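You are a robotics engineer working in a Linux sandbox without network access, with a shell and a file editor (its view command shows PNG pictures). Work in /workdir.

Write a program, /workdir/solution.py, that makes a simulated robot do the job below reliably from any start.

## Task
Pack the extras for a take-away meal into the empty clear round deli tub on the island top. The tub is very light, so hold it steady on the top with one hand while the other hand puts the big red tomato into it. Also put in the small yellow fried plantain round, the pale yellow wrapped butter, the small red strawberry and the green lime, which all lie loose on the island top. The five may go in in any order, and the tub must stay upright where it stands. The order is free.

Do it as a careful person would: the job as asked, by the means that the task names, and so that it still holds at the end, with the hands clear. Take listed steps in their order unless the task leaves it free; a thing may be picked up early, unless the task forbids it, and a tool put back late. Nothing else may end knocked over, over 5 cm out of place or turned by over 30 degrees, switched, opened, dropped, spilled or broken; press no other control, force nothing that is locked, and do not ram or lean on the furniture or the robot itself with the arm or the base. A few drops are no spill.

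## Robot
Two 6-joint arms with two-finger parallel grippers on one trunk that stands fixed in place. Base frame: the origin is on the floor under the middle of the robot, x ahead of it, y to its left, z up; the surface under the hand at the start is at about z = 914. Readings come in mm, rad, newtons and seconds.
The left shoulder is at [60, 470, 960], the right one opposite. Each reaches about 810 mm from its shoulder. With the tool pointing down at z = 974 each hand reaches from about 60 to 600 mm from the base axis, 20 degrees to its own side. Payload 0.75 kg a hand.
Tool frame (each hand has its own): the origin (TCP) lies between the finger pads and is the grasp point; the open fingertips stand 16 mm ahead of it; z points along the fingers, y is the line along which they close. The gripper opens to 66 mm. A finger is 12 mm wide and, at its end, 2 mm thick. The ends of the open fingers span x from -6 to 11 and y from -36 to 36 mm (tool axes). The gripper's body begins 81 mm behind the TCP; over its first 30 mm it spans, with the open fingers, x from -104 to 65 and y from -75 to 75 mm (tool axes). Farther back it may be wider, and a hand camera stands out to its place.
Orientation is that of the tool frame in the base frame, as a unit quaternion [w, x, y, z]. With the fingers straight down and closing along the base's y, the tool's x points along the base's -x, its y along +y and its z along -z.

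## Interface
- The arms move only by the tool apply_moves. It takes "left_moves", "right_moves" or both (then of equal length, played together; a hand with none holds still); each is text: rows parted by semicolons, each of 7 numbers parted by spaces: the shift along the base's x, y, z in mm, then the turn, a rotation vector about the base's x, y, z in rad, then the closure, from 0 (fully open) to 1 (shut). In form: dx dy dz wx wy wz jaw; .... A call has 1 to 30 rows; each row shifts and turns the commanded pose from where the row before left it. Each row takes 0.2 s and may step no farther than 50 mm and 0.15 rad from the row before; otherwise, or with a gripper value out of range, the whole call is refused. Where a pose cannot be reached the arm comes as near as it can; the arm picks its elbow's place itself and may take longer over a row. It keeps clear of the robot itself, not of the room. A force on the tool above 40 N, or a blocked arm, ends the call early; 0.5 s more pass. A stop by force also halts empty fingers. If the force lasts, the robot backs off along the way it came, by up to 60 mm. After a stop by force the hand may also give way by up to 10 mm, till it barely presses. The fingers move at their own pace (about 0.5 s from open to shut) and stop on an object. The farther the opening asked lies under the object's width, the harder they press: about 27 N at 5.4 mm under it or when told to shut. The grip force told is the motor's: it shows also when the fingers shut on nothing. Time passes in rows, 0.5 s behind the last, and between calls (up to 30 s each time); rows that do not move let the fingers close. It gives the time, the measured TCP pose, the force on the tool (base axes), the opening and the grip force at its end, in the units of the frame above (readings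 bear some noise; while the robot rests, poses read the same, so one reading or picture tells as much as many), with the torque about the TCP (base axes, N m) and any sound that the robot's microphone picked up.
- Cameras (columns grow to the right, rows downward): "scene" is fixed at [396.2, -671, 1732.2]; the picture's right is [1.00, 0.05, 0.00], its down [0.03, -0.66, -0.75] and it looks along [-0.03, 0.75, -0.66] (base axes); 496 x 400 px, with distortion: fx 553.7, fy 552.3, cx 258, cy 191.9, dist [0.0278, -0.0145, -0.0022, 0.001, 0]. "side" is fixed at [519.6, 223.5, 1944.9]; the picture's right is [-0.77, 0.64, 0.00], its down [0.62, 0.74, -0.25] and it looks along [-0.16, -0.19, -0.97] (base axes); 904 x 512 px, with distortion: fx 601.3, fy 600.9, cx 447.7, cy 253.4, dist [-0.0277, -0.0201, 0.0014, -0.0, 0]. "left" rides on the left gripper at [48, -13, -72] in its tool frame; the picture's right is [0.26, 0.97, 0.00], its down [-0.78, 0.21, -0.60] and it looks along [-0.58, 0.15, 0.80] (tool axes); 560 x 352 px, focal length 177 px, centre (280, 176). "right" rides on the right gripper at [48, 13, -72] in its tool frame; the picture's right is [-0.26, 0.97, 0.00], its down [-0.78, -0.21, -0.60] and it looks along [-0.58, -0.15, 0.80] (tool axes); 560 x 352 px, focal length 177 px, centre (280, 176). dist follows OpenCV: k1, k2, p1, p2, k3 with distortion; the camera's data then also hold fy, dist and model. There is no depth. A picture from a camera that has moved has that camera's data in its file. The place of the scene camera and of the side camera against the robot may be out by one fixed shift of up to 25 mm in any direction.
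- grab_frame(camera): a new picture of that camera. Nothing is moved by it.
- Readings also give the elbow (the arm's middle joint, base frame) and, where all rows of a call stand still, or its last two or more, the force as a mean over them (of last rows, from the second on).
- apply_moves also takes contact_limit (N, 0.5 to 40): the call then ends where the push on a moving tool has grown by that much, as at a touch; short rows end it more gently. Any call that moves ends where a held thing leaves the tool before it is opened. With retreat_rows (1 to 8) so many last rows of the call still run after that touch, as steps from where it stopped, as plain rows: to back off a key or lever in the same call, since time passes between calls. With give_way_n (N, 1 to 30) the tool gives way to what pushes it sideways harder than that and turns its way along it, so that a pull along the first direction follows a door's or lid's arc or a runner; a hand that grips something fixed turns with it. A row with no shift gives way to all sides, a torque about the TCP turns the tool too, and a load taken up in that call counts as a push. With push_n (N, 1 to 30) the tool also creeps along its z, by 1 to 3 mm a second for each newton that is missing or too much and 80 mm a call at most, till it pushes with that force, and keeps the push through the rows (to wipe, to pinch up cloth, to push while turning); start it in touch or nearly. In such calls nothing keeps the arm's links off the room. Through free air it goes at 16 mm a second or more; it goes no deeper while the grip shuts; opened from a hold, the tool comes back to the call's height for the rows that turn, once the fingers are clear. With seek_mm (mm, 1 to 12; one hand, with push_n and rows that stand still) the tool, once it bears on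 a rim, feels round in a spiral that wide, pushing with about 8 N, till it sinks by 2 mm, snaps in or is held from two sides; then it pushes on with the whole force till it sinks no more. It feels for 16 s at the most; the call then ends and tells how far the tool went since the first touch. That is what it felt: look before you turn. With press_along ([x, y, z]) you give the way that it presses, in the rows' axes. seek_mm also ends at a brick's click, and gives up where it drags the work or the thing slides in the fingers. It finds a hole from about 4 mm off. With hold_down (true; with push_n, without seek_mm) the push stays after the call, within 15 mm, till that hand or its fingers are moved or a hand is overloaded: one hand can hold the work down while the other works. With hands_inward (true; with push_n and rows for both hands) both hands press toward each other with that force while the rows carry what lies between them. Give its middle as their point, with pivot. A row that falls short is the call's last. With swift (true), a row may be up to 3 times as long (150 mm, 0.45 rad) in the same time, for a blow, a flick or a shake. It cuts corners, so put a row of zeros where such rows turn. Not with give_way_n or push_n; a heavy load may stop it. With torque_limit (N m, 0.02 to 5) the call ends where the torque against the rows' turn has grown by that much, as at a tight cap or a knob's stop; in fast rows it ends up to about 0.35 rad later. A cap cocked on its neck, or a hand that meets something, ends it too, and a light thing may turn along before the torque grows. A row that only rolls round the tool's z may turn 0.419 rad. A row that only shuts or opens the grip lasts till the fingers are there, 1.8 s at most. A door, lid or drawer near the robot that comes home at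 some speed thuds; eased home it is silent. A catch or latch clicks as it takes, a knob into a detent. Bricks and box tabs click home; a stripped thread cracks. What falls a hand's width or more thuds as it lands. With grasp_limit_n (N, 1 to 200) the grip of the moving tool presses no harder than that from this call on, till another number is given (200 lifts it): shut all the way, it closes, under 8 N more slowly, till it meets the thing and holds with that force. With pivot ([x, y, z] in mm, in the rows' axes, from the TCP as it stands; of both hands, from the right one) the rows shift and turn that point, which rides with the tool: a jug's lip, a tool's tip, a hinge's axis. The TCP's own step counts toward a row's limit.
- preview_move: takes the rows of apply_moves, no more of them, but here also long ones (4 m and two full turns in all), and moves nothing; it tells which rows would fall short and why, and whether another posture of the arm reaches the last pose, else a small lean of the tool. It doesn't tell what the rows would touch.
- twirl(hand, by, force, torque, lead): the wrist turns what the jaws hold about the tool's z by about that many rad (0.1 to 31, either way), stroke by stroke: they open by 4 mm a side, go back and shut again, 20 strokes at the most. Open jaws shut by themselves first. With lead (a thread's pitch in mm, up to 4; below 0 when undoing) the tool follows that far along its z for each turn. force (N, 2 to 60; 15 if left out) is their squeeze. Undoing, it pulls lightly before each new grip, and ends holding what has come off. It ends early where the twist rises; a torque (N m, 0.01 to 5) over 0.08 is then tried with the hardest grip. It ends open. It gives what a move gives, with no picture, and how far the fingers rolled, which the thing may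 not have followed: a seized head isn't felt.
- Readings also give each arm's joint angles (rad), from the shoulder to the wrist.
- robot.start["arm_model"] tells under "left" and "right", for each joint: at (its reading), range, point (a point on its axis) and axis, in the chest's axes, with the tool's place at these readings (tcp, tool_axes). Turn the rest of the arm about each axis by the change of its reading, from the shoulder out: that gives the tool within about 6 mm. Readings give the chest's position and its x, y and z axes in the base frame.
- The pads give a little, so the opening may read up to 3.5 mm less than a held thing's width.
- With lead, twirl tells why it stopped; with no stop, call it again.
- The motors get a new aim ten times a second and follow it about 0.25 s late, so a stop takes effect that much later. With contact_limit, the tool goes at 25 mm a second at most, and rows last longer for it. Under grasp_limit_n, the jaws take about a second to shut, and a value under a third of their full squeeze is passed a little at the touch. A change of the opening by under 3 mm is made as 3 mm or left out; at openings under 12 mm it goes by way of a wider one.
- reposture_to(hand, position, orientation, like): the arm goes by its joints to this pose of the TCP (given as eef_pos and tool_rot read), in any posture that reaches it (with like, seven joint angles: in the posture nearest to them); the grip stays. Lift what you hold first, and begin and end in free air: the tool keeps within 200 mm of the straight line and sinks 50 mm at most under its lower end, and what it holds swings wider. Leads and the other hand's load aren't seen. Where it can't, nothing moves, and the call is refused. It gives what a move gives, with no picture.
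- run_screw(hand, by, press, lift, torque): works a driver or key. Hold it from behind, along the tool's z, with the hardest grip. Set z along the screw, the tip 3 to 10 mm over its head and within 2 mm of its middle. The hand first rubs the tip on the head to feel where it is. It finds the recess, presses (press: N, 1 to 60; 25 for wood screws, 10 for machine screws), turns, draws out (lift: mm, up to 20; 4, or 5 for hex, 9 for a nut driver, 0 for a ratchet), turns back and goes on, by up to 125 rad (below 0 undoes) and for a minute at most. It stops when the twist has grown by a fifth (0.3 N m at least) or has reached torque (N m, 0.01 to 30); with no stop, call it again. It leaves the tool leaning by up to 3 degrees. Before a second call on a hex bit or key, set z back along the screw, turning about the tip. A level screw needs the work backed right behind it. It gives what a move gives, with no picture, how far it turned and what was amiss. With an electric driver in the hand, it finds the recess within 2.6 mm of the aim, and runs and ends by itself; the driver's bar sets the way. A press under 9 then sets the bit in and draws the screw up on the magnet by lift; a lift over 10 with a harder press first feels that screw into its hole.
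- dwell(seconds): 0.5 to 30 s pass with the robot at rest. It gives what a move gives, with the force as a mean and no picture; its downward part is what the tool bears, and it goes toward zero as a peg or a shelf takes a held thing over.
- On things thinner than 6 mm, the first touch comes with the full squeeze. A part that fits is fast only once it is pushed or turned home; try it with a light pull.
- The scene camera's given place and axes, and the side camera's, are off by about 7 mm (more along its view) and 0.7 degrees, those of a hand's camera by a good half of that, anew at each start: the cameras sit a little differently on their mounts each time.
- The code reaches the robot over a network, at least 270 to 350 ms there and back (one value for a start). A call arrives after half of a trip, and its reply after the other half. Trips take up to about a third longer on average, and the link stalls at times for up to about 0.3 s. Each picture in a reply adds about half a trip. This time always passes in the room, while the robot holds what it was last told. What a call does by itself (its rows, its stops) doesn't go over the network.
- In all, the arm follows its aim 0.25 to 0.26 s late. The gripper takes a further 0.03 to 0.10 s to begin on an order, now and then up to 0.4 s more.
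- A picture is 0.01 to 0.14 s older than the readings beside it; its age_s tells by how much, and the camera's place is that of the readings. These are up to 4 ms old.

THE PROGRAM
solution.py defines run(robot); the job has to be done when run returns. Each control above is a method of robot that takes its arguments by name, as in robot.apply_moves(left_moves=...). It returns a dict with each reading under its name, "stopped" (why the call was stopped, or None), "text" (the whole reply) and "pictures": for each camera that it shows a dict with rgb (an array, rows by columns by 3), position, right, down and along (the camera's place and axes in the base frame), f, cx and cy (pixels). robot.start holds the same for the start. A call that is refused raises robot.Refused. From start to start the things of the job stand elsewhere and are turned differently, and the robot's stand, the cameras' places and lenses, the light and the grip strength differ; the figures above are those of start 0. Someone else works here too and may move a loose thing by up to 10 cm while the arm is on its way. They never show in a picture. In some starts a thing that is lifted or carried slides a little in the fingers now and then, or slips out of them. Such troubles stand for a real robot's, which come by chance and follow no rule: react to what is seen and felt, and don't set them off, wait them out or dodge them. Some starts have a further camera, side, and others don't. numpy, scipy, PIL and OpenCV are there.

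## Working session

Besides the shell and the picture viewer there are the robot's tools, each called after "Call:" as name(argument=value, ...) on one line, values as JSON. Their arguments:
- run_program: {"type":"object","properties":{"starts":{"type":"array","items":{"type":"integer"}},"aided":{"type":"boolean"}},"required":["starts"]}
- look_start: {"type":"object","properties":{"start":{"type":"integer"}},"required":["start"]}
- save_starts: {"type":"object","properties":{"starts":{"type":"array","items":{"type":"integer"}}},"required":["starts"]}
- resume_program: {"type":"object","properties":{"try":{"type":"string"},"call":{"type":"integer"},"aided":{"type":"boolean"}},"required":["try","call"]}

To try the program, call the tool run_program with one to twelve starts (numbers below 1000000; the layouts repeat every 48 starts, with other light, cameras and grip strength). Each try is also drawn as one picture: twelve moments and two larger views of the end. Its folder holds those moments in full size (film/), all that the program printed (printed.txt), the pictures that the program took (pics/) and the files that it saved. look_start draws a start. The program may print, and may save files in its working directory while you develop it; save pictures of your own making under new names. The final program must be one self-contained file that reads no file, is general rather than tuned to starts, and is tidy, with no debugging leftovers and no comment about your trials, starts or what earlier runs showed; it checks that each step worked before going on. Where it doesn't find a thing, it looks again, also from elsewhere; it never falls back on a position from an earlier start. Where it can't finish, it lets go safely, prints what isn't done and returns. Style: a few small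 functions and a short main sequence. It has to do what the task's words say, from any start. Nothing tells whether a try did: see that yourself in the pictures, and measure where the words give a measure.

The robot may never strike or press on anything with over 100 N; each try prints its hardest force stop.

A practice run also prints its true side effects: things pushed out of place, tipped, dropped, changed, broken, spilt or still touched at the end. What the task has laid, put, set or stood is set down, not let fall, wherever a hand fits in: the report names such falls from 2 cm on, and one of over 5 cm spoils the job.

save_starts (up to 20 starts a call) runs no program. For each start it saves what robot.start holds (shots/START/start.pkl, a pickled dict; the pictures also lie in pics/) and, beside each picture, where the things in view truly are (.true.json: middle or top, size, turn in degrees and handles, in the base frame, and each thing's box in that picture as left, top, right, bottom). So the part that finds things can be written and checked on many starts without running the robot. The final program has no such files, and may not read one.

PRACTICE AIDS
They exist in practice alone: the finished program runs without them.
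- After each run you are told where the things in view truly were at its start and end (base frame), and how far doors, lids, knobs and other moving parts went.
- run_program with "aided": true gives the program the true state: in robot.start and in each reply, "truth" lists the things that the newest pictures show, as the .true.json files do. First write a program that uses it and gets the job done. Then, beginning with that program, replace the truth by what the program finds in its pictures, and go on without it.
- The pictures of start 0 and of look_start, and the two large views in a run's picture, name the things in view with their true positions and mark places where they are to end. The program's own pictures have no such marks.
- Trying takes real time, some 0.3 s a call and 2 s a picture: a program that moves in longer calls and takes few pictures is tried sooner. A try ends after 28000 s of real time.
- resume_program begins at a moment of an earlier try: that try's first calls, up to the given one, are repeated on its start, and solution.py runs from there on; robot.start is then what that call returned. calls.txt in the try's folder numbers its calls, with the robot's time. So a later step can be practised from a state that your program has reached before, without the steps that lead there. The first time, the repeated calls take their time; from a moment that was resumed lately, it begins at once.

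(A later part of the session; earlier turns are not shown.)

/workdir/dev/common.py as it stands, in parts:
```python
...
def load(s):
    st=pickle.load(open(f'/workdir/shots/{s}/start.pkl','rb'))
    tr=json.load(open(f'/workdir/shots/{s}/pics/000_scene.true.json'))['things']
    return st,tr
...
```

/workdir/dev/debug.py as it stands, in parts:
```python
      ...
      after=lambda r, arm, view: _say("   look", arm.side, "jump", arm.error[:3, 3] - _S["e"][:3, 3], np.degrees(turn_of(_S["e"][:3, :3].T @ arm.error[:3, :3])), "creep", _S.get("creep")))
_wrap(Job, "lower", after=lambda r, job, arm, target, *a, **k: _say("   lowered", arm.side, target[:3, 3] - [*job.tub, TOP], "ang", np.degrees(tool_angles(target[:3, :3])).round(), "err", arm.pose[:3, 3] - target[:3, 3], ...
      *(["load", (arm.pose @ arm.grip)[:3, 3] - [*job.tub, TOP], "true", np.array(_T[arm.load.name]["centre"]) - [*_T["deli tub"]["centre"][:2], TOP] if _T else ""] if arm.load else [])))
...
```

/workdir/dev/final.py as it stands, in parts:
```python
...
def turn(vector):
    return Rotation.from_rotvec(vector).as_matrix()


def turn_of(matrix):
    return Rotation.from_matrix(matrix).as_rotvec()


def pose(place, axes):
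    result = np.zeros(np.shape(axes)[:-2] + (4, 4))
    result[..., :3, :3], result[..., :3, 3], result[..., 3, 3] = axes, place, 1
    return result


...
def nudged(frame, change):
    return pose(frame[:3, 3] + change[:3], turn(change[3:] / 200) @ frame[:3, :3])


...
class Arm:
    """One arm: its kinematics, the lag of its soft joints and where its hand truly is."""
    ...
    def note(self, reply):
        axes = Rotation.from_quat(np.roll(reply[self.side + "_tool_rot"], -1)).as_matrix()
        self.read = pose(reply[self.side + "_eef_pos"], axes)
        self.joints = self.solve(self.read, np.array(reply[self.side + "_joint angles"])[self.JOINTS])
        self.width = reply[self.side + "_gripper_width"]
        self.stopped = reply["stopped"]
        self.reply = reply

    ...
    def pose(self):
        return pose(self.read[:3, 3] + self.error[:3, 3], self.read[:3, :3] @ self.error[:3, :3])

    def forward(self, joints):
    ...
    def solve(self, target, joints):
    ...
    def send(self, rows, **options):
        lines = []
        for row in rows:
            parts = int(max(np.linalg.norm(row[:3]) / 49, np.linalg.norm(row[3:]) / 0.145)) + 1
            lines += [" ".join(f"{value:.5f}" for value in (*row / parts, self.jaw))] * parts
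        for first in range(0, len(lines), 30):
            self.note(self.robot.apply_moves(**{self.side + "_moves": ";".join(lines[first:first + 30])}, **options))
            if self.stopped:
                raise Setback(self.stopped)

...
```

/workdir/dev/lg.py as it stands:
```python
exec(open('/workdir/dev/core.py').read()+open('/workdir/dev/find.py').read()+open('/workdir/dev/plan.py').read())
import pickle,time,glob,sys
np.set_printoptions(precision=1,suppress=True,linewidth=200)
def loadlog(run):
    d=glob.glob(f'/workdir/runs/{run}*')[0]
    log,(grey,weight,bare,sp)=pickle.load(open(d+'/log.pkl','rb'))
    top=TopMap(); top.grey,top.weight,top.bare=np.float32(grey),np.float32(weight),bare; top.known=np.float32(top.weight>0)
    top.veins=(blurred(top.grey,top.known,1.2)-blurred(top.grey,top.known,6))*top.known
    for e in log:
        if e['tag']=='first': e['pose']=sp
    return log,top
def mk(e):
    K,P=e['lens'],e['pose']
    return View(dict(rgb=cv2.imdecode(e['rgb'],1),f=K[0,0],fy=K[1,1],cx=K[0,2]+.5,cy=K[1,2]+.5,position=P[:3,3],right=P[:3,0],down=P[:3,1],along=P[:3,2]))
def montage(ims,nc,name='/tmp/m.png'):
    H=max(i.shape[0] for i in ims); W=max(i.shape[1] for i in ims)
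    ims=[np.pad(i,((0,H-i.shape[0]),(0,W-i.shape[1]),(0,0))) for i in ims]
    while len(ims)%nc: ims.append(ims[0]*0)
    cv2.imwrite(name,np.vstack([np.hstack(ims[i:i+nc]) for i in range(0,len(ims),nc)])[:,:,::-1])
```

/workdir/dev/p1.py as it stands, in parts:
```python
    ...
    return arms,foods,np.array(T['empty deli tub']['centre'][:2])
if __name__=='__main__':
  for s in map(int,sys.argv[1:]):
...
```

```bash
cd /workdir/dev; cat > d1.py <<'EOF'
exec(open('lg.py').read())
class R: pass
def calls(run):
    start,C=pickle.load(open(f'/workdir/runs/{run}/calls.pkl','rb'))
    r=R(); r.start=start
    arms={s:Arm(r,s) for s in ('left','right')}
    cmd={s:a.read.copy() for s,a in arms.items()}; qc={s:a.joints.copy() for s,a in arms.items()}
    out=[]
    for i,(name,k,rep,T) in enumerate(C):
        if name!='apply_moves': continue
        for s,a in arms.items():
            q0=a.joints.copy(); a.note(rep)
            if s+'_moves' not in k: continue
            rows=np.array([[float(v) for v in l.split()] for l in k[s+'_moves'].split(';')])
            path=[qc[s]]
            for row in rows:
                cmd[s]=pose(cmd[s][:3,3]+row[:3],turn(row[3:6])@cmd[s][:3,:3]); qc[s]=a.solve(cmd[s],qc[s]); path.append(qc[s])
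            J=a.forward(a.joints)[1]
            tau=J[:3].T@np.array(rep[s+'_contact_force'])/1000+J[3:].T/200@np.array(rep[s+'_torque'])
            span=lambda P:np.linalg.norm(P[:3,3]-200*P[:3,2]-a.shoulder)
            out.append(dict(run=run,i=i+1,side=s,arm=a,q0=q0,q=a.joints.copy(),path=np.array(path),rows=rows,tau=tau,J=J,F=np.array(rep[s+'_contact_force']),span=span(a.read),cspan=span(cmd[s]),stopped=rep['stopped'],text=rep['text'],read=a.read,cmd=cmd[s],qr=np.array(rep[s+'_joint angles'])[a.JOINTS]))
            if rep['stopped']: cmd[s]=a.read.copy(); qc[s]=a.joints.copy()
    return out
if __name__=='__main__':
  for run in sys.argv[1:]:
    for c in calls(run):
        if np.abs(c['rows'][:,:6]).max()==0: continue
        print('%3d %s n%2d span %3.0f/%3.0f'%(c['i'],c['side'][0],len(c['rows']),c['span'],c['cspan']),'last',np.round(1000*(c['path'][-1]-c['path'][max(-3,-len(c['path']))])).astype(int),'defl',np.round(1000*(c['path'][-1]-c['q'])).astype(int),'tau',c['tau'],'F %.0f'%np.linalg.norm(c['F']),'q5 %.2f'%c['q'][4],'STOP' if c['stopped'] else '')
EOF
python3 d1.py 013_start3 013_start20; python3 d1.py 013_start8 | head -70
```

```text
  1 l n 3 span 518/518 last [  22 -107  289  -57 -297 -110] defl [  5 -16  -1  -7  -3  -6] tau [-0.1 -0.6 -5.3 -0.1 -3.7  0.1] F 21 q5 1.62 
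  3 l n 6 span 523/526 last [-89  37 -22 -36 -93 -89] defl [  3  19 -22 -18  -1   7] tau [-0.7  2.1  6.1  0.4  4.2  0. ] F 20 q5 1.37 
  5 l n 8 span 421/419 last [-105 -128   97   52   83 -103] defl [ 14  -6  10 -10  -2  18] tau [ 0.1 -0.5 -4.2  0.  -2.7  0. ] F 13 q5 1.58 
  7 l n 4 span 403/399 last [-156  -91   57  -61  -42  -24] defl [ 33  -9  17 -30 -13  36] tau [ 0.6 -0.3 -3.9  0.4 -2.   0. ] F 13 q5 1.53 
  8 r n 3 span 522/519 last [  18 -168  379  -57 -324 -114] defl [  1 -27  21  -5 -13  -5] tau [ 0.2 -1.2 -6.1 -0.1 -4.1  0. ] F 23 q5 1.63 
 10 r n 6 span 530/533 last [-81  49 -37 -53 -76 -93] defl [  3  18 -23 -14   1   8] tau [-1.   2.2  6.5  0.5  4.6  0. ] F 22 q5 1.42 
 12 r n 8 span 429/425 last [ -97 -131  101   52   81 -102] defl [  4 -11  18 -11  -8   4] tau [ 0.2 -0.2 -4.4  0.  -3.1  0. ] F 15 q5 1.63 
 14 r n 4 span 410/405 last [-155 -102   59  -60  -33  -26] defl [ 11 -13  24 -24 -20  17] tau [ 0.5 -0.7 -4.7  0.2 -2.1  0. ] F 15 q5 1.59 
 15 r n16 span 599/604 last [  16  295 -471   -2  118  -32] defl [  11   68 -134  -15   58   -1] tau [-1.7  4.2  7.1 -0.1  6.9  0. ] F 35 q5 1.52 
 18 r n 2 span 599/605 last [ 13  81 -51 -26  17  99] defl [   8   94 -185  -15   90   -6] tau [ 0.2 -1.   0.4  0.1  1.3 -0. ] F 7 q5 1.51 
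 19 r n 3 span 593/598 last [ -3 -19  86  -1 -62  11] defl [  2  20 -95 -10  48   0] tau [ 1.3 -2.5 -5.4  0.1 -5.2 -0. ] F 27 q5 1.42 
 21 r n 3 span 603/607 last [   0   69 -203    1  129  -29] defl [   3   84 -160  -12   80  -13] tau [-1.3  1.9  3.7 -0.3  4.5  0.1] F 24 q5 1.59 
 22 r n 8 span 600/601 last [ 81 -11  28  21 -62 -92] defl [ 287  -33  -26   74  -53 -314] tau [-1.4  4.5  7.   0.1  6.8 -0. ] F 35 q5 1.53 STOP
  1 l n12 span 521/521 last [ 106  138 -134  -28  -25   71] defl [ -6   0  -4   6 -14  -7] tau [-0.3  1.7  5.2  0.1  3.5 -0.1] F 17 q5 1.63 
  3 l n 7 span 529/533 last [-86  56 -44 -34 -75 -84] defl [-10   9 -24   7  -2 -15] tau [-0.4  2.3  6.2  0.6  4.4  0.1] F 20 q5 1.38 
  5 l n 8 span 427/427 last [-112 -126   96   54   86 -114] defl [-10 -21   0   9  17 -11] tau [ 0.4 -0.5 -4.4  0.3 -2.9  0. ] F 14 q5 1.57 
  7 l n 4 span 410/411 last [-147  -87   49  -56  -41  -19] defl [ -9 -10  -5   3   5  -6] tau [ 0.2 -0.4 -4.2  0.  -2.   0.1] F 14 q5 1.52 
  8 r n 3 span 519/518 last [  22  -98  276  -57 -291 -110] defl [  9 -18   3  -8  -7   2] tau [-0.1 -1.1 -5.9 -0.2 -3.9  0. ] F 22 q5 1.63 
 10 r n 6 span 546/549 last [ -94   86  -94  -18  -63 -105] defl [  7  14 -25 -14   2   6] tau [-0.3  2.3  6.1  0.3  4.5  0. ] F 21 q5 1.42 
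 12 r n 8 span 437/433 last [ -93 -134  115   48   75  -87] defl [  8 -15  19 -12  -8   7] tau [ 0.  -0.6 -4.6  0.1 -2.9  0. ] F 14 q5 1.59 
 14 r n 4 span 416/413 last [-110  -89   62  -76  -48   20] defl [ 15  -9  16 -24 -15  22] tau [ 0.2 -0.3 -4.3  0.1 -2.3  0. ] F 14 q5 1.52 
 15 l n 2 span 404/406 last [ 79 -53  22 -20  54  79] defl [  5 -10  -7   4  20   8] tau [ 0.  -0.3 -4.1 -0.2 -2.8 -0. ] F 13 q5 1.55 
 16 r n17 span 600/602 last [   2  266 -403   12   33  -50] defl [ 10  20 -44 -22  -1  17] tau [-0.5  4.3  6.6 -0.3  6.2 -0. ] F 34 q5 1.08 
 19 r n 3 span 592/594 last [ 25  29  39 -99 -16 171] defl [  8 -19 -30 -29   8  23] tau [-0.  -2.1 -5.  -0.1 -4.4  0. ] F 28 q5 0.98 
 20 r n 2 span 590/589 last [ -4 -38  77  -4 -76   8] defl [  3 -37  13 -26 -40  26] tau [-0.5  3.7  6.9  0.1  5.6 -0. ] F 33 q5 0.95 STOP
  1 l n12 span 519/521 last [ 106  138 -134  -29  -25   69] defl [ -4   7 -17   9  -5  -9] tau [-0.6  1.8  5.7  0.   3.8 -0. ] F 19 q5 1.62 
  3 l n 6 span 535/537 last [-97  62 -57 -20 -88 -73] defl [ -7   7 -19   8  -7  -9] tau [-0.3  1.7  5.8  0.4  4.4  0.1] F 20 q5 1.37 
  5 l n 8 span 432/432 last [-111 -125   97   53   84 -104] defl [-11 -11   0  12  10  -6] tau [ 0.2 -0.7 -4.7  0.3 -3.1  0.1] F 14 q5 1.55 
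  7 l n 4 span 411/410 last [-146  -96   65  -63  -52  -23] defl [-16 -10   4   4  -7 -14] tau [ 0.3 -0.7 -4.3  0.2 -2.   0.1] F 14 q5 1.49 
  8 r n 4 span 519/519 last [ 102  -31  149  -51 -199    7] defl [  4 -17   2  -8  -9   3] tau [ 0.3 -0.7 -5.1  0.1 -3.4  0. ] F 20 q5 1.63 
 10 r n 6 span 541/544 last [-104   69  -78  -10  -66  -92] defl [  0  18 -25 -11   0   3] tau [-0.4  1.9  5.6  0.2  4.2  0. ] F 19 q5 1.42 
 12 r n 8 span 439/436 last [-112 -122  104   48   78 -105] defl [ 12 -11  13  -9  -7   9] tau [-0.1 -0.4 -3.7  0.  -2.5  0. ] F 12 q5 1.61 
 14 r n 4 span 417/414 last [-143 -102   65  -54  -55  -23] defl [ 17 -11  13 -19 -15  16] tau [ 0.4 -0.6 -3.9  0.4 -1.8  0. ] F 13 q5 1.53 
 15 l n 2 span 398/397 last [ 13 -77  56  -7  32   7] defl [-14 -10   5  10   6  -9] tau [-0.4 -0.6 -4.  -0.5 -2.6 -0. ] F 12 q5 1.51 
 16 r n15 span 594/597 last [  10  248 -367    0   53  -16] defl [  6  29 -59 -14  20   1] tau [-0.8  3.9  6.6  0.   5.9  0.1] F 29 q5 1.39 
 19 r n 2 span 593/596 last [  7  47  33 -29  12 110] defl [  9  28 -49 -13  22  12] tau [-0.2 -3.8 -3.1 -0.1 -1.4  0. ] F 10 q5 1.40 
 20 r n 3 span 586/590 last [  2 -11  60  -2 -62   9] defl [  9 -13 -51 -11  22   9] tau [ 0.4 -2.5 -7.   0.  -6.4  0. ] F 34 q5 1.29 
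 22 r n 3 span 595/600 last [   0   45 -119    3   92  -12] defl [   8   46 -100   -9   53    3] tau [-0.4  3.7  6.4 -0.   5.7 -0. ] F 31 q5 1.41 
 23 r n15 span 588/592 last [ 101  104 -190  -15  110   74] defl [ -3  29 -61   5  25  -4] tau [-1.6  3.5  6.5  0.3  5.4  0. ] F 29 q5 1.51 
 25 r n 1 span 589/594 last [-19  34 -26  39  12 -24] defl [ -7  34 -68  10  32 -16] tau [-1.4  3.4  6.5  0.1  5.6  0. ] F 29 q5 1.52 
 26 r n 3 span 582/586 last [  2 -19  58  -3 -50  11] defl [ -3  -2 -48   5  19  -2] tau [ 1.3 -3.2 -6.7 -0.2 -5.4 -0. ] F 29 q5 1.44 
 28 r n 4 span 591/597 last [  0  28 -79   1  62 -16] defl [ -3  41 -87   4  43 -11] tau [-1.2  3.5  6.2  0.3  5.3 -0. ] F 28 q5 1.55 
 29 r n 2 span 600/603 last [   2  -27 -163   -8   90  -41] defl [  -1    5 -100    2   47  -14] tau [-0.7  4.1  2.   0.2 -0.2  0.1] F 8 q5 1.63 
 31 r n14 span 415/411 last [-338 -128   60   74   54 -334] defl [ 1 -8 18 -7 -8  3] tau [-0.1 -0.4 -3.7 -0.2 -2.5  0. ] F 11 q5 1.60 
 32 l n15 span 558/560 last [  36  218 -286   30   91   33] defl [ -5   3 -20  15   5  -3] tau [-0.6  2.7  6.5 -0.2  4.5 -0.1] F 25 q5 1.54 
 35 l n 2 span 549/549 last [-31  27  87  60 -83 -40] defl [ -9   3  -4  16   3 -12] tau [ 0.3 -3.4 -3.1  0.1 -0.9  0. ] F 9 q5 1.46 
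 36 l n 3 span 542/542 last [  4   7  34   1 -38  -2] defl [ -3   3  -2  15  -2 -10] tau [-0.3 -3.5 -3.2 -0.1 -0.8  0. ] F 9 q5 1.40 
 38 l n 3 span 554/556 last [  0  -9 -56   0  62   4] defl [ -4 -39 -18  13   4  -4] tau [-0.1  3.9  2.5 -0.1 -0.   0. ] F 8 q5 1.50 
 39 l n13 span 594/597 last [ -41   41  -33   27 -131 -197] defl [ -4  22 -61   9  18  -8] tau [ 0.4  4.4  7.5 -0.2  6.7 -0. ] F 33 q5 1.21 
 42 l n 3 span 586/588 last [ 18  10  69 -83 -69  70] defl [  0  12 -29   6  17  -5] tau [-0.1 -4.2 -3.6 -0.  -1.6 -0. ] F 10 q5 1.10 
 43 l n 3 span 580/582 last [ -3 -16  56   1 -49   2] defl [ -4 -35 -26   9  17  -3] tau [ 0.7 -2.  -7.2  0.  -6.1 -0. ] F 36 q5 1.02 
 45 l n 4 span 588/593 last [  0  32 -71   2  60  -6] defl [ -2  28 -77  10  44 -10] tau [-0.9  4.   7.5 -0.   6.1  0. ] F 34 q5 1.12 
 46 l n 2 span 594/597 last [ -1 -68 -74   4  23  -6] defl [ -3 -28 -54   4  22  -5] tau [0.5 4.1 2.1 0.2 0.3 0. ] F 7 q5 1.17 
 48 l n 4 span 566/568 last [ -24 -167  198   20    3   97] defl [ -6 -32 -15  10  19  -2] tau [ 0.5 -1.4 -6.5  0.  -5.7 -0.1] F 28 q5 1.15 
 51 l n 9 span 530/530 last [-14 -30  73 -10  85 110] defl [ -7 -32   2   8   7   2] tau [ 0.1 -0.7 -5.5  0.  -4.5 -0. ] F 21 q5 1.53 
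 54 l n 4 span 506/508 last [-12  24  65  27 -70 -16] defl [-10  11  -6  18   1 -13] tau [ 0.5 -2.4 -2.3  0.2 -0.3  0. ] F 7 q5 1.38 
 55 l n 4 span 499/501 last [ -1  15  20   2 -29  -4] defl [ -6   9  -9  11   3 -11] tau [-0.2 -2.7 -2.5 -0.1 -0.4 -0. ] F 7 q5 1.32 
 57 l n 3 span 512/516 last [  0 -11 -51  -1  61   4] defl [ -5 -33 -26   9   9  -3] tau [ 0.2  4.2  3.   0.1 -0.   0. ] F 10 q5 1.42 
 58 l n 4 span 451/451 last [-140 -176  206   63 -168 -166] defl [ -7 -29  -2  15  -2 -13] tau [ 0.   0.1 -5.   0.1 -3.3 -0. ] F 18 q5 1.15 
 60 r n18 span 576/580 last [  33  229 -289  127   17  178] defl [  1  24 -36  28  14 -10] tau [ 4.1  0.3  3.7 -1.   4.6 -0.1] F 26 q5 1.25 
 63 r n 1 span 569/570 last [-13 -53  98  40 -28 -73] defl [ -3 -28  -9  27   4 -20] tau [-5.3  1.7 -3.3  0.4 -5.4  0. ] F 30 q5 1.23 
 64 r n 2 span 562/565 last [  4  -3  54  21 -26 -64] defl [  0 -19 -25  21   9 -12] tau [-5.1  1.4 -3.3  0.5 -4.7  0. ] F 27 q5 1.20 
 66 l n19 span 598/596 last [  17   99 -155   30  -17  215] defl [  3 -29  38  17 -50 -10] tau [ 2.1  4.4  6.8 -0.3  6.5 -0. ] F 33 q5 1.36 
 68 l n 2 span 586/585 last [-23 -67 173  67 -95 -76] defl [ -5 -57  19  26 -29 -21] tau [-2.1 -1.6 -6.9  0.2 -7.   0. ] F 39 q5 1.25 
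 69 l n 2 span 581/578 last [ -2 -14  77  21 -67 -44] defl [ -4 -58  27  20 -35 -19] tau [-2.1 -1.9 -6.9  0.2 -6.4 -0. ] F 36 q5 1.19 
 71 l n 4 span 591/591 last [  0  14 -76  -9  56  28] defl [ -4  -9   3  14 -19 -14] tau [ 2.5  3.7  6.9 -0.2  6.1 -0. ] F 33 q5 1.29 
 72 l n 2 span 595/592 last [  2 -96 -14   2 -38  26] defl [ -3 -78  55  19 -53 -18] tau [ 0.5  4.5  3.  -0.5  1.1 -0.1] F 7 q5 1.28 
 74 l n18 span 415/412 last [ -94 -110   55  -58   72 -284] defl [ -4 -18  17   0   0 -10] tau [ 0.4 -0.5 -4.4  0.3 -2.8 -0. ] F 14 q5 1.61 
 77 r n 4 span 571/575 last [  0  -6 -39 -14  18  44] defl [  0 -20 -37  17  18  -4] tau [-1.2  3.6  1.2 -0.7 -1.3  0. ] F 8 q5 1.23 
 78 r n 2 span 584/588 last [   0   41 -158  -42   66  146] defl [  0  27 -51  17  17   2] tau [ 4.2  0.4  3.6 -0.5  4.9  0.1] F 27 q5 1.30 
 80 r n21 span 561/563 last [  31  -17   35 -142  -42  -93] defl [  4 -30 -13 -19   8   3] tau [-0.6 -1.2 -6.   0.1 -4.6  0.1] F 28 q5 0.93 
 83 r n10 span 582/583 last [ -40   36  -41  -24  167 -113] defl [  8  13 -21 -22   3  -3] tau [ 0.5  2.8  6.2  0.2  4.9 -0. ] F 28 q5 1.78 
 86 r n 4 span 553/553 last [   6    0  117    6 -112  -65] defl [  7 -21  -4 -15 -13   2] tau [-0.5 -1.3 -5.4 -0.2 -4.1  0. ] F 22 q5 1.54 
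 87 r n 3 span 545/545 last [ -8   5  39   1 -47  -1] defl [  3 -19  -2 -16 -10   6] tau [ 0.3 -1.3 -4.7  0.3 -3.3  0. ] F 18 q5 1.47 
 89 r n 3 span 556/559 last [  0  -3 -62   0  65   6] defl [  5 -25 -25 -17   3   7] tau [-0.1  4.1  2.1 -0.1 -0.5 -0. ] F 9 q5 1.56 
 90 r n11 span 598/599 last [  58   88  -78  -78 -202   26] defl [  8   8 -27 -30  -1  20] tau [-0.9  3.5  5.9  0.1  5.6  0. ] F 30 q5 1.05 
 93 r n 2 span 590/592 last [ 11 -64 133 -91 -61 142] defl [  7 -29 -23 -33   4  27] tau [ 1.7 -1.8 -6.1  0.2 -5.7  0.1] F 36 q5 0.99 
 94 r n 3 span 584/585 last [ -1 -10  59 -11 -57  21] defl [  4 -20 -17 -25   3  27] tau [ 1.7 -3.2 -6.5 -0.1 -5.1 -0.1] F 31 q5 0.90 
 96 r n 4 span 595/597 last [  0  20 -88  10  66 -19] defl [  4  21 -48 -19  14  10] tau [-1.3  2.9  5.9 -0.1  5.3 -0. ] F 32 q5 1.03 
 97 r n 3 span 598/599 last [ -4 -46 -34   7 -21 -17] defl [  4 -22 -38 -28   5  14] tau [ 0.1  3.2  1.5  0.1  0.2 -0. ] F 5 q5 1.02 
 99 r n 8 span 544/546 last [-16 -67 120  64 -33 129] defl [  3 -27 -15 -15   6  21] tau [ 0.7 -0.6 -5.5  0.  -3.9 -0.1] F 25 q5 0.82 
102 r n11 span 595/599 last [  10   90 -148   12  208  119] defl [ -1  42 -81   5  46   2] tau [-0.2  3.7  6.1 -0.2  5.  -0. ] F 29 q5 1.82 
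105 r n 4 span 571/575 last [  -8   21  119   22 -105  -36] defl [ -6  12 -42   5  22  -9] tau [ 0.1 -2.3 -3.9  0.1 -2.5  0.1] F 15 q5 1.58 
106 r n 3 span 564/568 last [  1 -14  44   1 -48  -5] defl [ -4 -12 -36   5  17  -8] tau [ 0.1 -1.3 -5.9  0.1 -4.8  0. ] F 26 q5 1.52 
108 r n 3 span 575/581 last [  0  11 -75   0  70   8] defl [ -3   3 -60   1  32   3] tau [-0.   3.8  3.5 -0.2  1.2 -0. ] F 11 q5 1.62 
109 r n16 span 606/608 last [  -8    2   22    4  -89 -178] defl [  3  44 -93 -16  30   2] tau [ 0.5 -1.7 -0.3  0.1  1.   0. ] F 6 q5 1.52 
112 r n 1 span 594/595 last [-18 244 -68  71 411 131] defl [   3  446 -553  -13  691  116] tau [-0.7 -1.9 -6.2 -0.1 -6.5 -0.1] F 35 q5 1.27 
113 r n 2 span 584/585 last [ 1  0  0  4 60  6] defl [   4  506 -693  -13  858  134] tau [-0.7 -3.5 -7.1  0.1 -5.7  0. ] F 31 q5 1.16 
115 r n 4 span 595/599 last [  0   0   0  -3 -25  -5] defl [   5  474 -547  -23  638   99] tau [ 1.1  3.4  6.3  0.1  5.7 -0. ] F 31 q5 1.28 
116 r n 2 span 599/602 last [  0   0   0   9 144  35] defl [   6  487 -455   -9  764  123] tau [-0.6  0.8 -1.6 -0.  -2.6  0. ] F 17 q5 1.29 
118 r n 7 span 542/545 last [ 10   0   0 -58   0 126] defl [    5   764 -1088   -22  1419    21] tau [-0.5 -0.3 -5.2 -0.1 -3.7  0. ] F 24 q5 0.78 
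121 r n12 span 463/464 last [-125    0    0  221    0  229] defl [   63  1215 -1562   795   715  1627] tau [ 0.4  0.  -4.2  0.3 -3.3 -0. ] F 15 q5 1.48 
124 r n 5 span 421/424 last [-11   0   0  66   0  24] defl [   30  1154 -1768   912   935  1702] tau [ 0.6 -1.9 -1.9  0.3  0.1 -0. ] F 7 q5 1.26 
125 r n 3 span 412/415 last [2 0 0 6 0 8] defl [   30  1118 -1809   919  1007  1711] tau [-0.2 -1.9 -1.8 -0.1  0.1 -0. ] F 6 q5 1.19 
127 r n 3 span 427/434 last [  3   0   0 -16   0 -11] defl [   40  1140 -1737   858   907  1671] tau [-0.1  3.   1.9 -0.  -0.6 -0. ] F 9 q5 1.29 
```

```bash
cd /workdir/dev; cat > d2.py <<'EOF'
exec(open('d1.py').read().split("if __name__")[0])
np.set_printoptions(precision=2)
for run in sys.argv[1:]:
    C=calls(run)
    for side in ('left','right'):
        cs=[c for c in C if c['side']==side]
        a=cs[0]['arm']
        e=np.array([a.forward(c['qr'])[0][:3,3]-c['read'][:3,3] for c in cs])
        print(run,side,len(cs),'FK err',e.mean(0),e.std(0))
    print(set(l[:60] for c in C for l in c['text'].split('\n') if not any(ch.isdigit() for ch in l[:40])))
print(C[20]['text'])
print(a.points,a.axes,a.home_pose,a.limits)
EOF
python3 d2.py 013_start8 013_start15
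```

```text
013_start8 left 32 FK err [ 0.12  0.12 -0.15] [0.28 0.22 0.49]
013_start8 right 68 FK err [ 0.02  0.01 -0.26] [0.27 0.26 0.42]
{"left joints allow a turn about the tool's z of: [3.84, -2.09", "left joints allow a turn about the tool's z of: [3.665, -2.4", "right joints allow a turn about the tool's z of: [2.618, -3.", "right joints allow a turn about the tool's z of: [2.094, -3.", "right joints allow a turn about the tool's z of: [1.92, -4.0", "right joints allow a turn about the tool's z of: [2.793, -3.", "right joints allow a turn about the tool's z of: [3.316, -2.", "right joints allow a turn about the tool's z of: [2.094, -4.", "left joints allow a turn about the tool's z of: [3.665, -2.2", "right joints allow a turn about the tool's z of: [2.443, -3.", "right joints allow a turn about the tool's z of: [3.665, -2.", "left joints allow a turn about the tool's z of: [3.316, -2.6", "left joints allow a turn about the tool's z of: [3.491, -2.4", "right joints allow a turn about the tool's z of: [1.571, -4.", "right joints allow a turn about the tool's z of: [1.745, -4.", "left joints allow a turn about the tool's z of: [4.014, -1.9", "left joints allow a turn about the tool's z of: [3.142, -2.7", "left joints allow a turn about the tool's z of: [5.236, -0.6", "right joints allow a turn about the tool's z of: [1.396, -4.", "left joints allow a turn about the tool's z of: [2.967, -2.9", "right joints allow a turn about the tool's z of: [3.142, -2.", "left joints allow a turn about the tool's z of: [5.236, -0.8"}
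013_start15 left 63 FK err [-0.1  -0.03 -0.15] [0.3  0.27 0.45]
013_start15 right 29 FK err [-0.09  0.14 -0.16] [0.29 0.24 0.43]
{"left joints allow a turn about the tool's z of: [3.142, -2.9", "left joints allow a turn about the tool's z of: [3.84, -2.09", "right joints allow a turn about the tool's z of: [1.92, -4.1", "right joints allow a turn about the tool's z of: [2.618, -3.", "right joints allow a turn about the tool's z of: [2.094, -3.", "right joints allow a turn about the tool's z of: [1.92, -4.0", "right joints allow a turn about the tool's z of: [2.793, -3.", "left joints allow a turn about the tool's z of: [1.396, -4.5", "left joints allow a turn about the tool's z of: [4.887, -1.0", "left joints allow a turn about the tool's z of: [3.665, -2.2", "left joints allow a turn about the tool's z of: [4.189, -1.9", "right joints allow a turn about the tool's z of: [2.443, -3.", "left joints allow a turn about the tool's z of: [3.84, -2.26", "left joints allow a turn about the tool's z of: [3.316, -2.6", "left joints allow a turn about the tool's z of: [3.316, -2.7", "left joints allow a turn about the tool's z of: [3.491, -2.4", "right joints allow a turn about the tool's z of: [1.571, -4.", "left joints allow a turn about the tool's z of: [4.014, -1.9", "left joints allow a turn about the tool's z of: [3.142, -2.7", "right joints allow a turn about the tool's z of: [1.745, -4."}
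time_s: 56.1
left_eef_pos: [281.3, 424.6, 1135.8]
left_tool_rot: [0.166, -0.024, 0.986, 0.0]
left_contact_force: [3.5, -1.4, 0.5]
left_torque: [-0.02, 0.03, 0.02]
left_gripper_width: 65.9
left_grasp_force: 0.1
left_joint angles: [0.293, -0.616, 0.0, 1.899, -0.103, 1.541, 0.328]
left_elbow: [-59.8, 506.1, 1239.0]
right_eef_pos: [291.8, -418.6, 1140.2]
right_tool_rot: [0.152, -0.021, 0.988, -0.003]
right_contact_force: [8.0, 2.8, 6.7]
right_torque: [0.05, -0.5, 0.02]
right_gripper_width: 65.9
right_grasp_force: 0.0
right_joint angles: [0.291, -0.559, 0.0, 1.843, -0.087, 1.566, 0.236]
right_elbow: [-44.1, -501.0, 1246.1]
right joints allow a turn about the tool's z of: [2.793, -3.142]
chest position: [-0.1, 0.0, 959.9]
chest axes: [[1.0, 0.0, 0.0], [0.0, 1.0, 0.0], [0.0, 0.0, 1.0]]
[[  59.9 -470.   911.9]
 [  59.9 -470.   959.9]
 [ 110.8 -411.  1255.7]
 [ 229.9 -273.  1337.9]
 [ 289.5 -204.  1379. ]
 [ 288.9 -204.8 1274.2]] [[ 0.    0.    1.  ]
 [-0.76  0.65  0.  ]
 [-0.76  0.65  0.  ]
 [ 0.6   0.69  0.41]
 [-0.76  0.65 -0.  ]
 [-0.01 -0.01 -1.  ]] [[  -1.     -0.     -0.    288.5 ]
 [  -0.      1.     -0.01 -205.5 ]
 [   0.     -0.01   -1.   1179.2 ]
 [   0.      0.      0.      1.  ]] [[-3.05  3.05]
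 [-1.82  1.22]
 [ 0.03  3.11]
 [-3.05  3.05]
 [-1.83  2.2 ]
 [-3.05  3.05]]
```

```bash
cd /workdir/dev; cat > d3.py <<'EOF'
exec(open('d1.py').read().split("if __name__")[0])
np.set_printoptions(precision=1)
def series(run,side):
    start,C=pickle.load(open(f'/workdir/runs/{run}/calls.pkl','rb'))
    r=R(); r.start=start; a=Arm(r,side); first=a.read.copy(); q00=a.joints.copy()
    S=[]
    for name,k,rep,T in C:
        if name!='apply_moves' or side+'_moves' not in k: continue
        if rep['stopped']: break
        a.note(rep)
        rows=np.array([[float(v) for v in l.split()] for l in k[side+'_moves'].split(';')])
        S.append((rows,a.read.copy(),a.joints.copy(),np.array(rep[side+'_joint angles'])[a.JOINTS]))
    return a,first,q00,S
def sim(a,first,q00,S,off,sag,fr,lf,verbose=False):
    cmd=nudged(first,off); qc=a.solve(cmd,q00); q=q00.copy(); res=[]
    for rows,read,qm,qr in S:
        for row in rows:
            cmd=pose(cmd[:3,3]+row[:3],turn(row[3:6])@cmd[:3,:3]); qc=a.solve(cmd,qc)
            lever=a.forward(qc)[1][2]; mid=qc-sag*lever; band=fr+lf*np.abs(lever)
            q=np.clip(q,mid-band,mid+band)
        P=a.forward(q)[0]; span=np.linalg.norm(cmd[:3,3]-200*cmd[:3,2]-a.shoulder)
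        if span>604 and len(res)>3: break
        if np.abs(rows[:,:6]).max()>0:
            res.append(np.r_[read[:3,3]-P[:3,3],200*turn_of(read[:3,:3]@P[:3,:3].T)])
            if verbose: print('%3.0f'%span,len(rows),res[-1],'joint',np.round(1000*(qm-q)).astype(int),'slack',(mid-q)/band)
        q=qm.copy()
    return np.array(res)
if __name__=='__main__':
  for run,side in (('013_start8','right'),('013_start8','left'),('013_start15','left'),('013_start15','right')):
    a,first,q00,S=series(run,side); S=S[:36]
    def un(p): return p[:6],np.array([0,p[6],p[7],0,p[8],0])*1e-6,np.abs(p[9:15])*1e-3,np.array([0,p[15],p[16],0,0,0])*1e-6
    p0=np.r_[np.zeros(6),13,44,-90,3,3,6,3,6,3.5,25,15]
    n=len(sim(a,first,q00,S,*un(p0)))
    def f(p):
        r=sim(a,first,q00,S,*un(p)).ravel()[:6*n]
        return np.r_[r,np.zeros(6*n-len(r)),(p-p0)/np.r_[[10]*6,30,30,60,[4]*6,20,20]]
    r=least_squares(f,p0,loss='soft_l1',diff_step=None,x_scale=1,jac=lambda p:np.array([(f(p+d)-f(p-d))/0.6 for d in 0.3*np.eye(17)]).T,max_nfev=6)
    print(run,side,n,'before',sim(a,first,q00,S,*un(p0)).std(0),'after',sim(a,first,q00,S,*un(r.x)).std(0),r.x)
    if side=='right' and run=='013_start8': sim(a,first,q00,S,*un(r.x),True)
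EOF
timeout 550 python3 d3.py
```

```text
013_start8 right 27 before [1.3 1.2 4.3 2.4 1.8 1.5] after [0.8 1.1 2.3 0.8 1.1 0.6] [ -2.3  -2.2  11.4   3.   -2.1   0.   50.   34.7 -79.4   1.8  -0.5   5.5   3.    4.2   2.8  31.3   9.2]
521 4 [ 0.6 -1.  -3.9 -0.5  1.1 -0.8] joint [-4 -1 14  4 -8  1] slack [ 1. -1.  1. -1. -1.  1.]
546 6 [-1.9 -0.7  0.2  0.5 -0.8  0.1] joint [  2 -11  16  -1 -10   3] slack [-1.  1. -1. -1. -1. -1.]
442 8 [ 0.7 -0.2 -3.4 -0.3 -0.3 -0. ] joint [  0  -1  12  -2 -12  -1] slack [-1. -1.  1.  1.  1. -1.]
421 4 [-0.4 -0.1 -4.1 -0.5  0.5 -0.2] joint [  2  -3  15  -3 -10   3] slack [-1. -1.  1. -1. -1. -1.]
596 15 [ 0.1  0.4  1.   0.3 -1.2 -0.6] joint [ 1 -6 10 -2 -9  5] slack [ 1.  1. -1. -1. -1. -1.]
593 2 [-0.9 -1.5 -2.7 -1.   1.7  0.1] joint [-2  1  5  0  4 -2] slack [ 1.  1.  1. -1.  1.  1.]
587 3 [-0.3 -1.9 -3.7 -0.7  0.6 -0.6] joint [-2 -2 15 -3 -9  2] slack [ 1. -1.  1. -1. -1.  1.]
598 3 [-0.3 -0.1 -1.4  0.7 -0.8  0.3] joint [ -1 -15  34   2 -24   1] slack [ 1.  1. -1.  1.  1. -1.]
590 15 [-0.  -0.1 -0.4  0.1 -0.7 -0.3] joint [ 1 -3  7 -3 -5  4] slack [ 1.  1. -1. -1.  1.  1.]
591 1 [-0.3  0.4  0.   1.  -0.9 -1.2] joint [ 2 -5  9 -3 -9 10] slack [-1.  1. -1.  1.  1. -1.]
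583 3 [-0.5 -0.4  1.2  0.8 -0.3  0.1] joint [ 0 -9 12  0 -7  2] slack [ 0.3 -1.   1.   0.  -1.   1. ]
594 4 [-0.3 -0.1 -1.9  1.   0.1  0. ] joint [ -1 -10  26   3 -19   5] slack [ 0.  1. -1.  1.  1. -1.]
602 2 [ 0.7  0.4 -3.8  0.8 -0.7 -0.2] joint [  0 -17  46  -1 -33   9] slack [ 1.  -1.  -1.  -1.  -0.9 -1. ]
418 14 [-0.9  2.9 -2.7 -0.5 -0.5  0.4] joint [19 -4 12 -7 -9 16] slack [-1. -1.  1.  1.  1. -1.]
578 18 [ 0.8 -0.9  0.5 -0.9 -2.6  0.9] joint [ -1   1  -8 -10   4  -4] slack [ 1.  1. -1.  1.  1.  1.]
568 1 [ 1.7  0.1 -4.3 -1.5 -1.2  1. ] joint [ -1  13 -14  -9   4  -1] slack [-1. -1.  1.  1. -1. -1.]
562 2 [ 0.5 -0.4 -3.1 -0.7 -1.4  0.8] joint [-1  4  0 -4  0 -9] slack [ 1. -1.  1.  1. -1. -1.]
573 4 [ 0.7 -0.3 -2.6 -0.5 -2.3  0.9] joint [  0   3   0  -4  -1 -13] slack [ 1. -1. -1. -1.  1.  1.]
587 2 [-0.8 -1.3 -2.3 -0.7 -2.3  1.2] joint [ -1  -7  17  -3  -1 -20] slack [ 1.  1. -1. -1.  1.  1.]
563 21 [-1.3  0.6 -1.2  0.5  0.4 -0.7] joint [ 3 -3  9 -2 -6  7] slack [ 1. -1.  1. -1. -1. -1.]
585 10 [ 0.9 -0.1 -1.   1.5 -1.5 -1. ] joint [ -2 -10  21   2 -22   3] slack [-1.  1. -1. -1.  1. -1.]
554 4 [-0.5  1.3 -2.6  0.3 -0.3 -0. ] joint [  3   0   8   1 -11   2] slack [ 1.  -0.9  1.   1.  -1.  -1. ]
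546 3 [ 0.4  2.7 -1.6  1.2 -1.3  0.5] joint [  4   1   3   1 -13   0] slack [-1.  -0.8  1.   1.  -1.  -1. ]
560 3 [ 0.5  0.4 -4.9  0.  -0.7 -0.5] joint [  1   0  16  -2 -19   2] slack [-1.  -1.  -1.  -0.2  1.   1. ]
600 11 [-0.1 -0.1 -0.7  0.6  0.1 -0.2] joint [  0  -6  15   1 -10   3] slack [ 1.  1. -1. -1. -1.  1.]
592 2 [-1.3 -0.5 -1.9 -0.3  0.8  0.7] joint [ 0 -8 19  3 -8 -2] slack [ 1. -1.  1. -1. -1.  1.]
585 3 [-1.  -0.8  6.9  0.7 -2.1  0.3] joint [  2 -15   9  -6  -4   0] slack [ 0.2 -1.   1.  -1.  -1.   1. ]
013_start8 left 26 before [0.8 1.1 5.1 2.  2.3 0.6] after [0.9 1.2 1.6 0.7 0.5 0.7] [ -1.1   0.6   6.    0.   -3.1  -0.1  49.9  38.  -79.9   2.4   3.8   7.3   3.4   5.8   4.1  30.4   6.6]
013_start15 left 29 before [1.6 1.4 5.8 2.4 1.8 1. ] after [1.  1.3 1.5 0.8 0.8 0.5] [ -2.1   3.   10.   -3.6  -1.9   0.2  54.2  26.5 -65.    3.2   1.3   7.    4.1   5.3   3.6  39.3   9.6]
013_start15 right 21 before [1.2 1.4 5.7 1.6 1.  0.7] after [1.2 1.5 1.8 0.7 0.8 0.9] [ -1.6  -1.4   6.2   2.4  -1.7  -0.3  40.2  39.2 -86.    3.6   4.2   7.1   4.3   6.    3.1  29.1  13.5]
```

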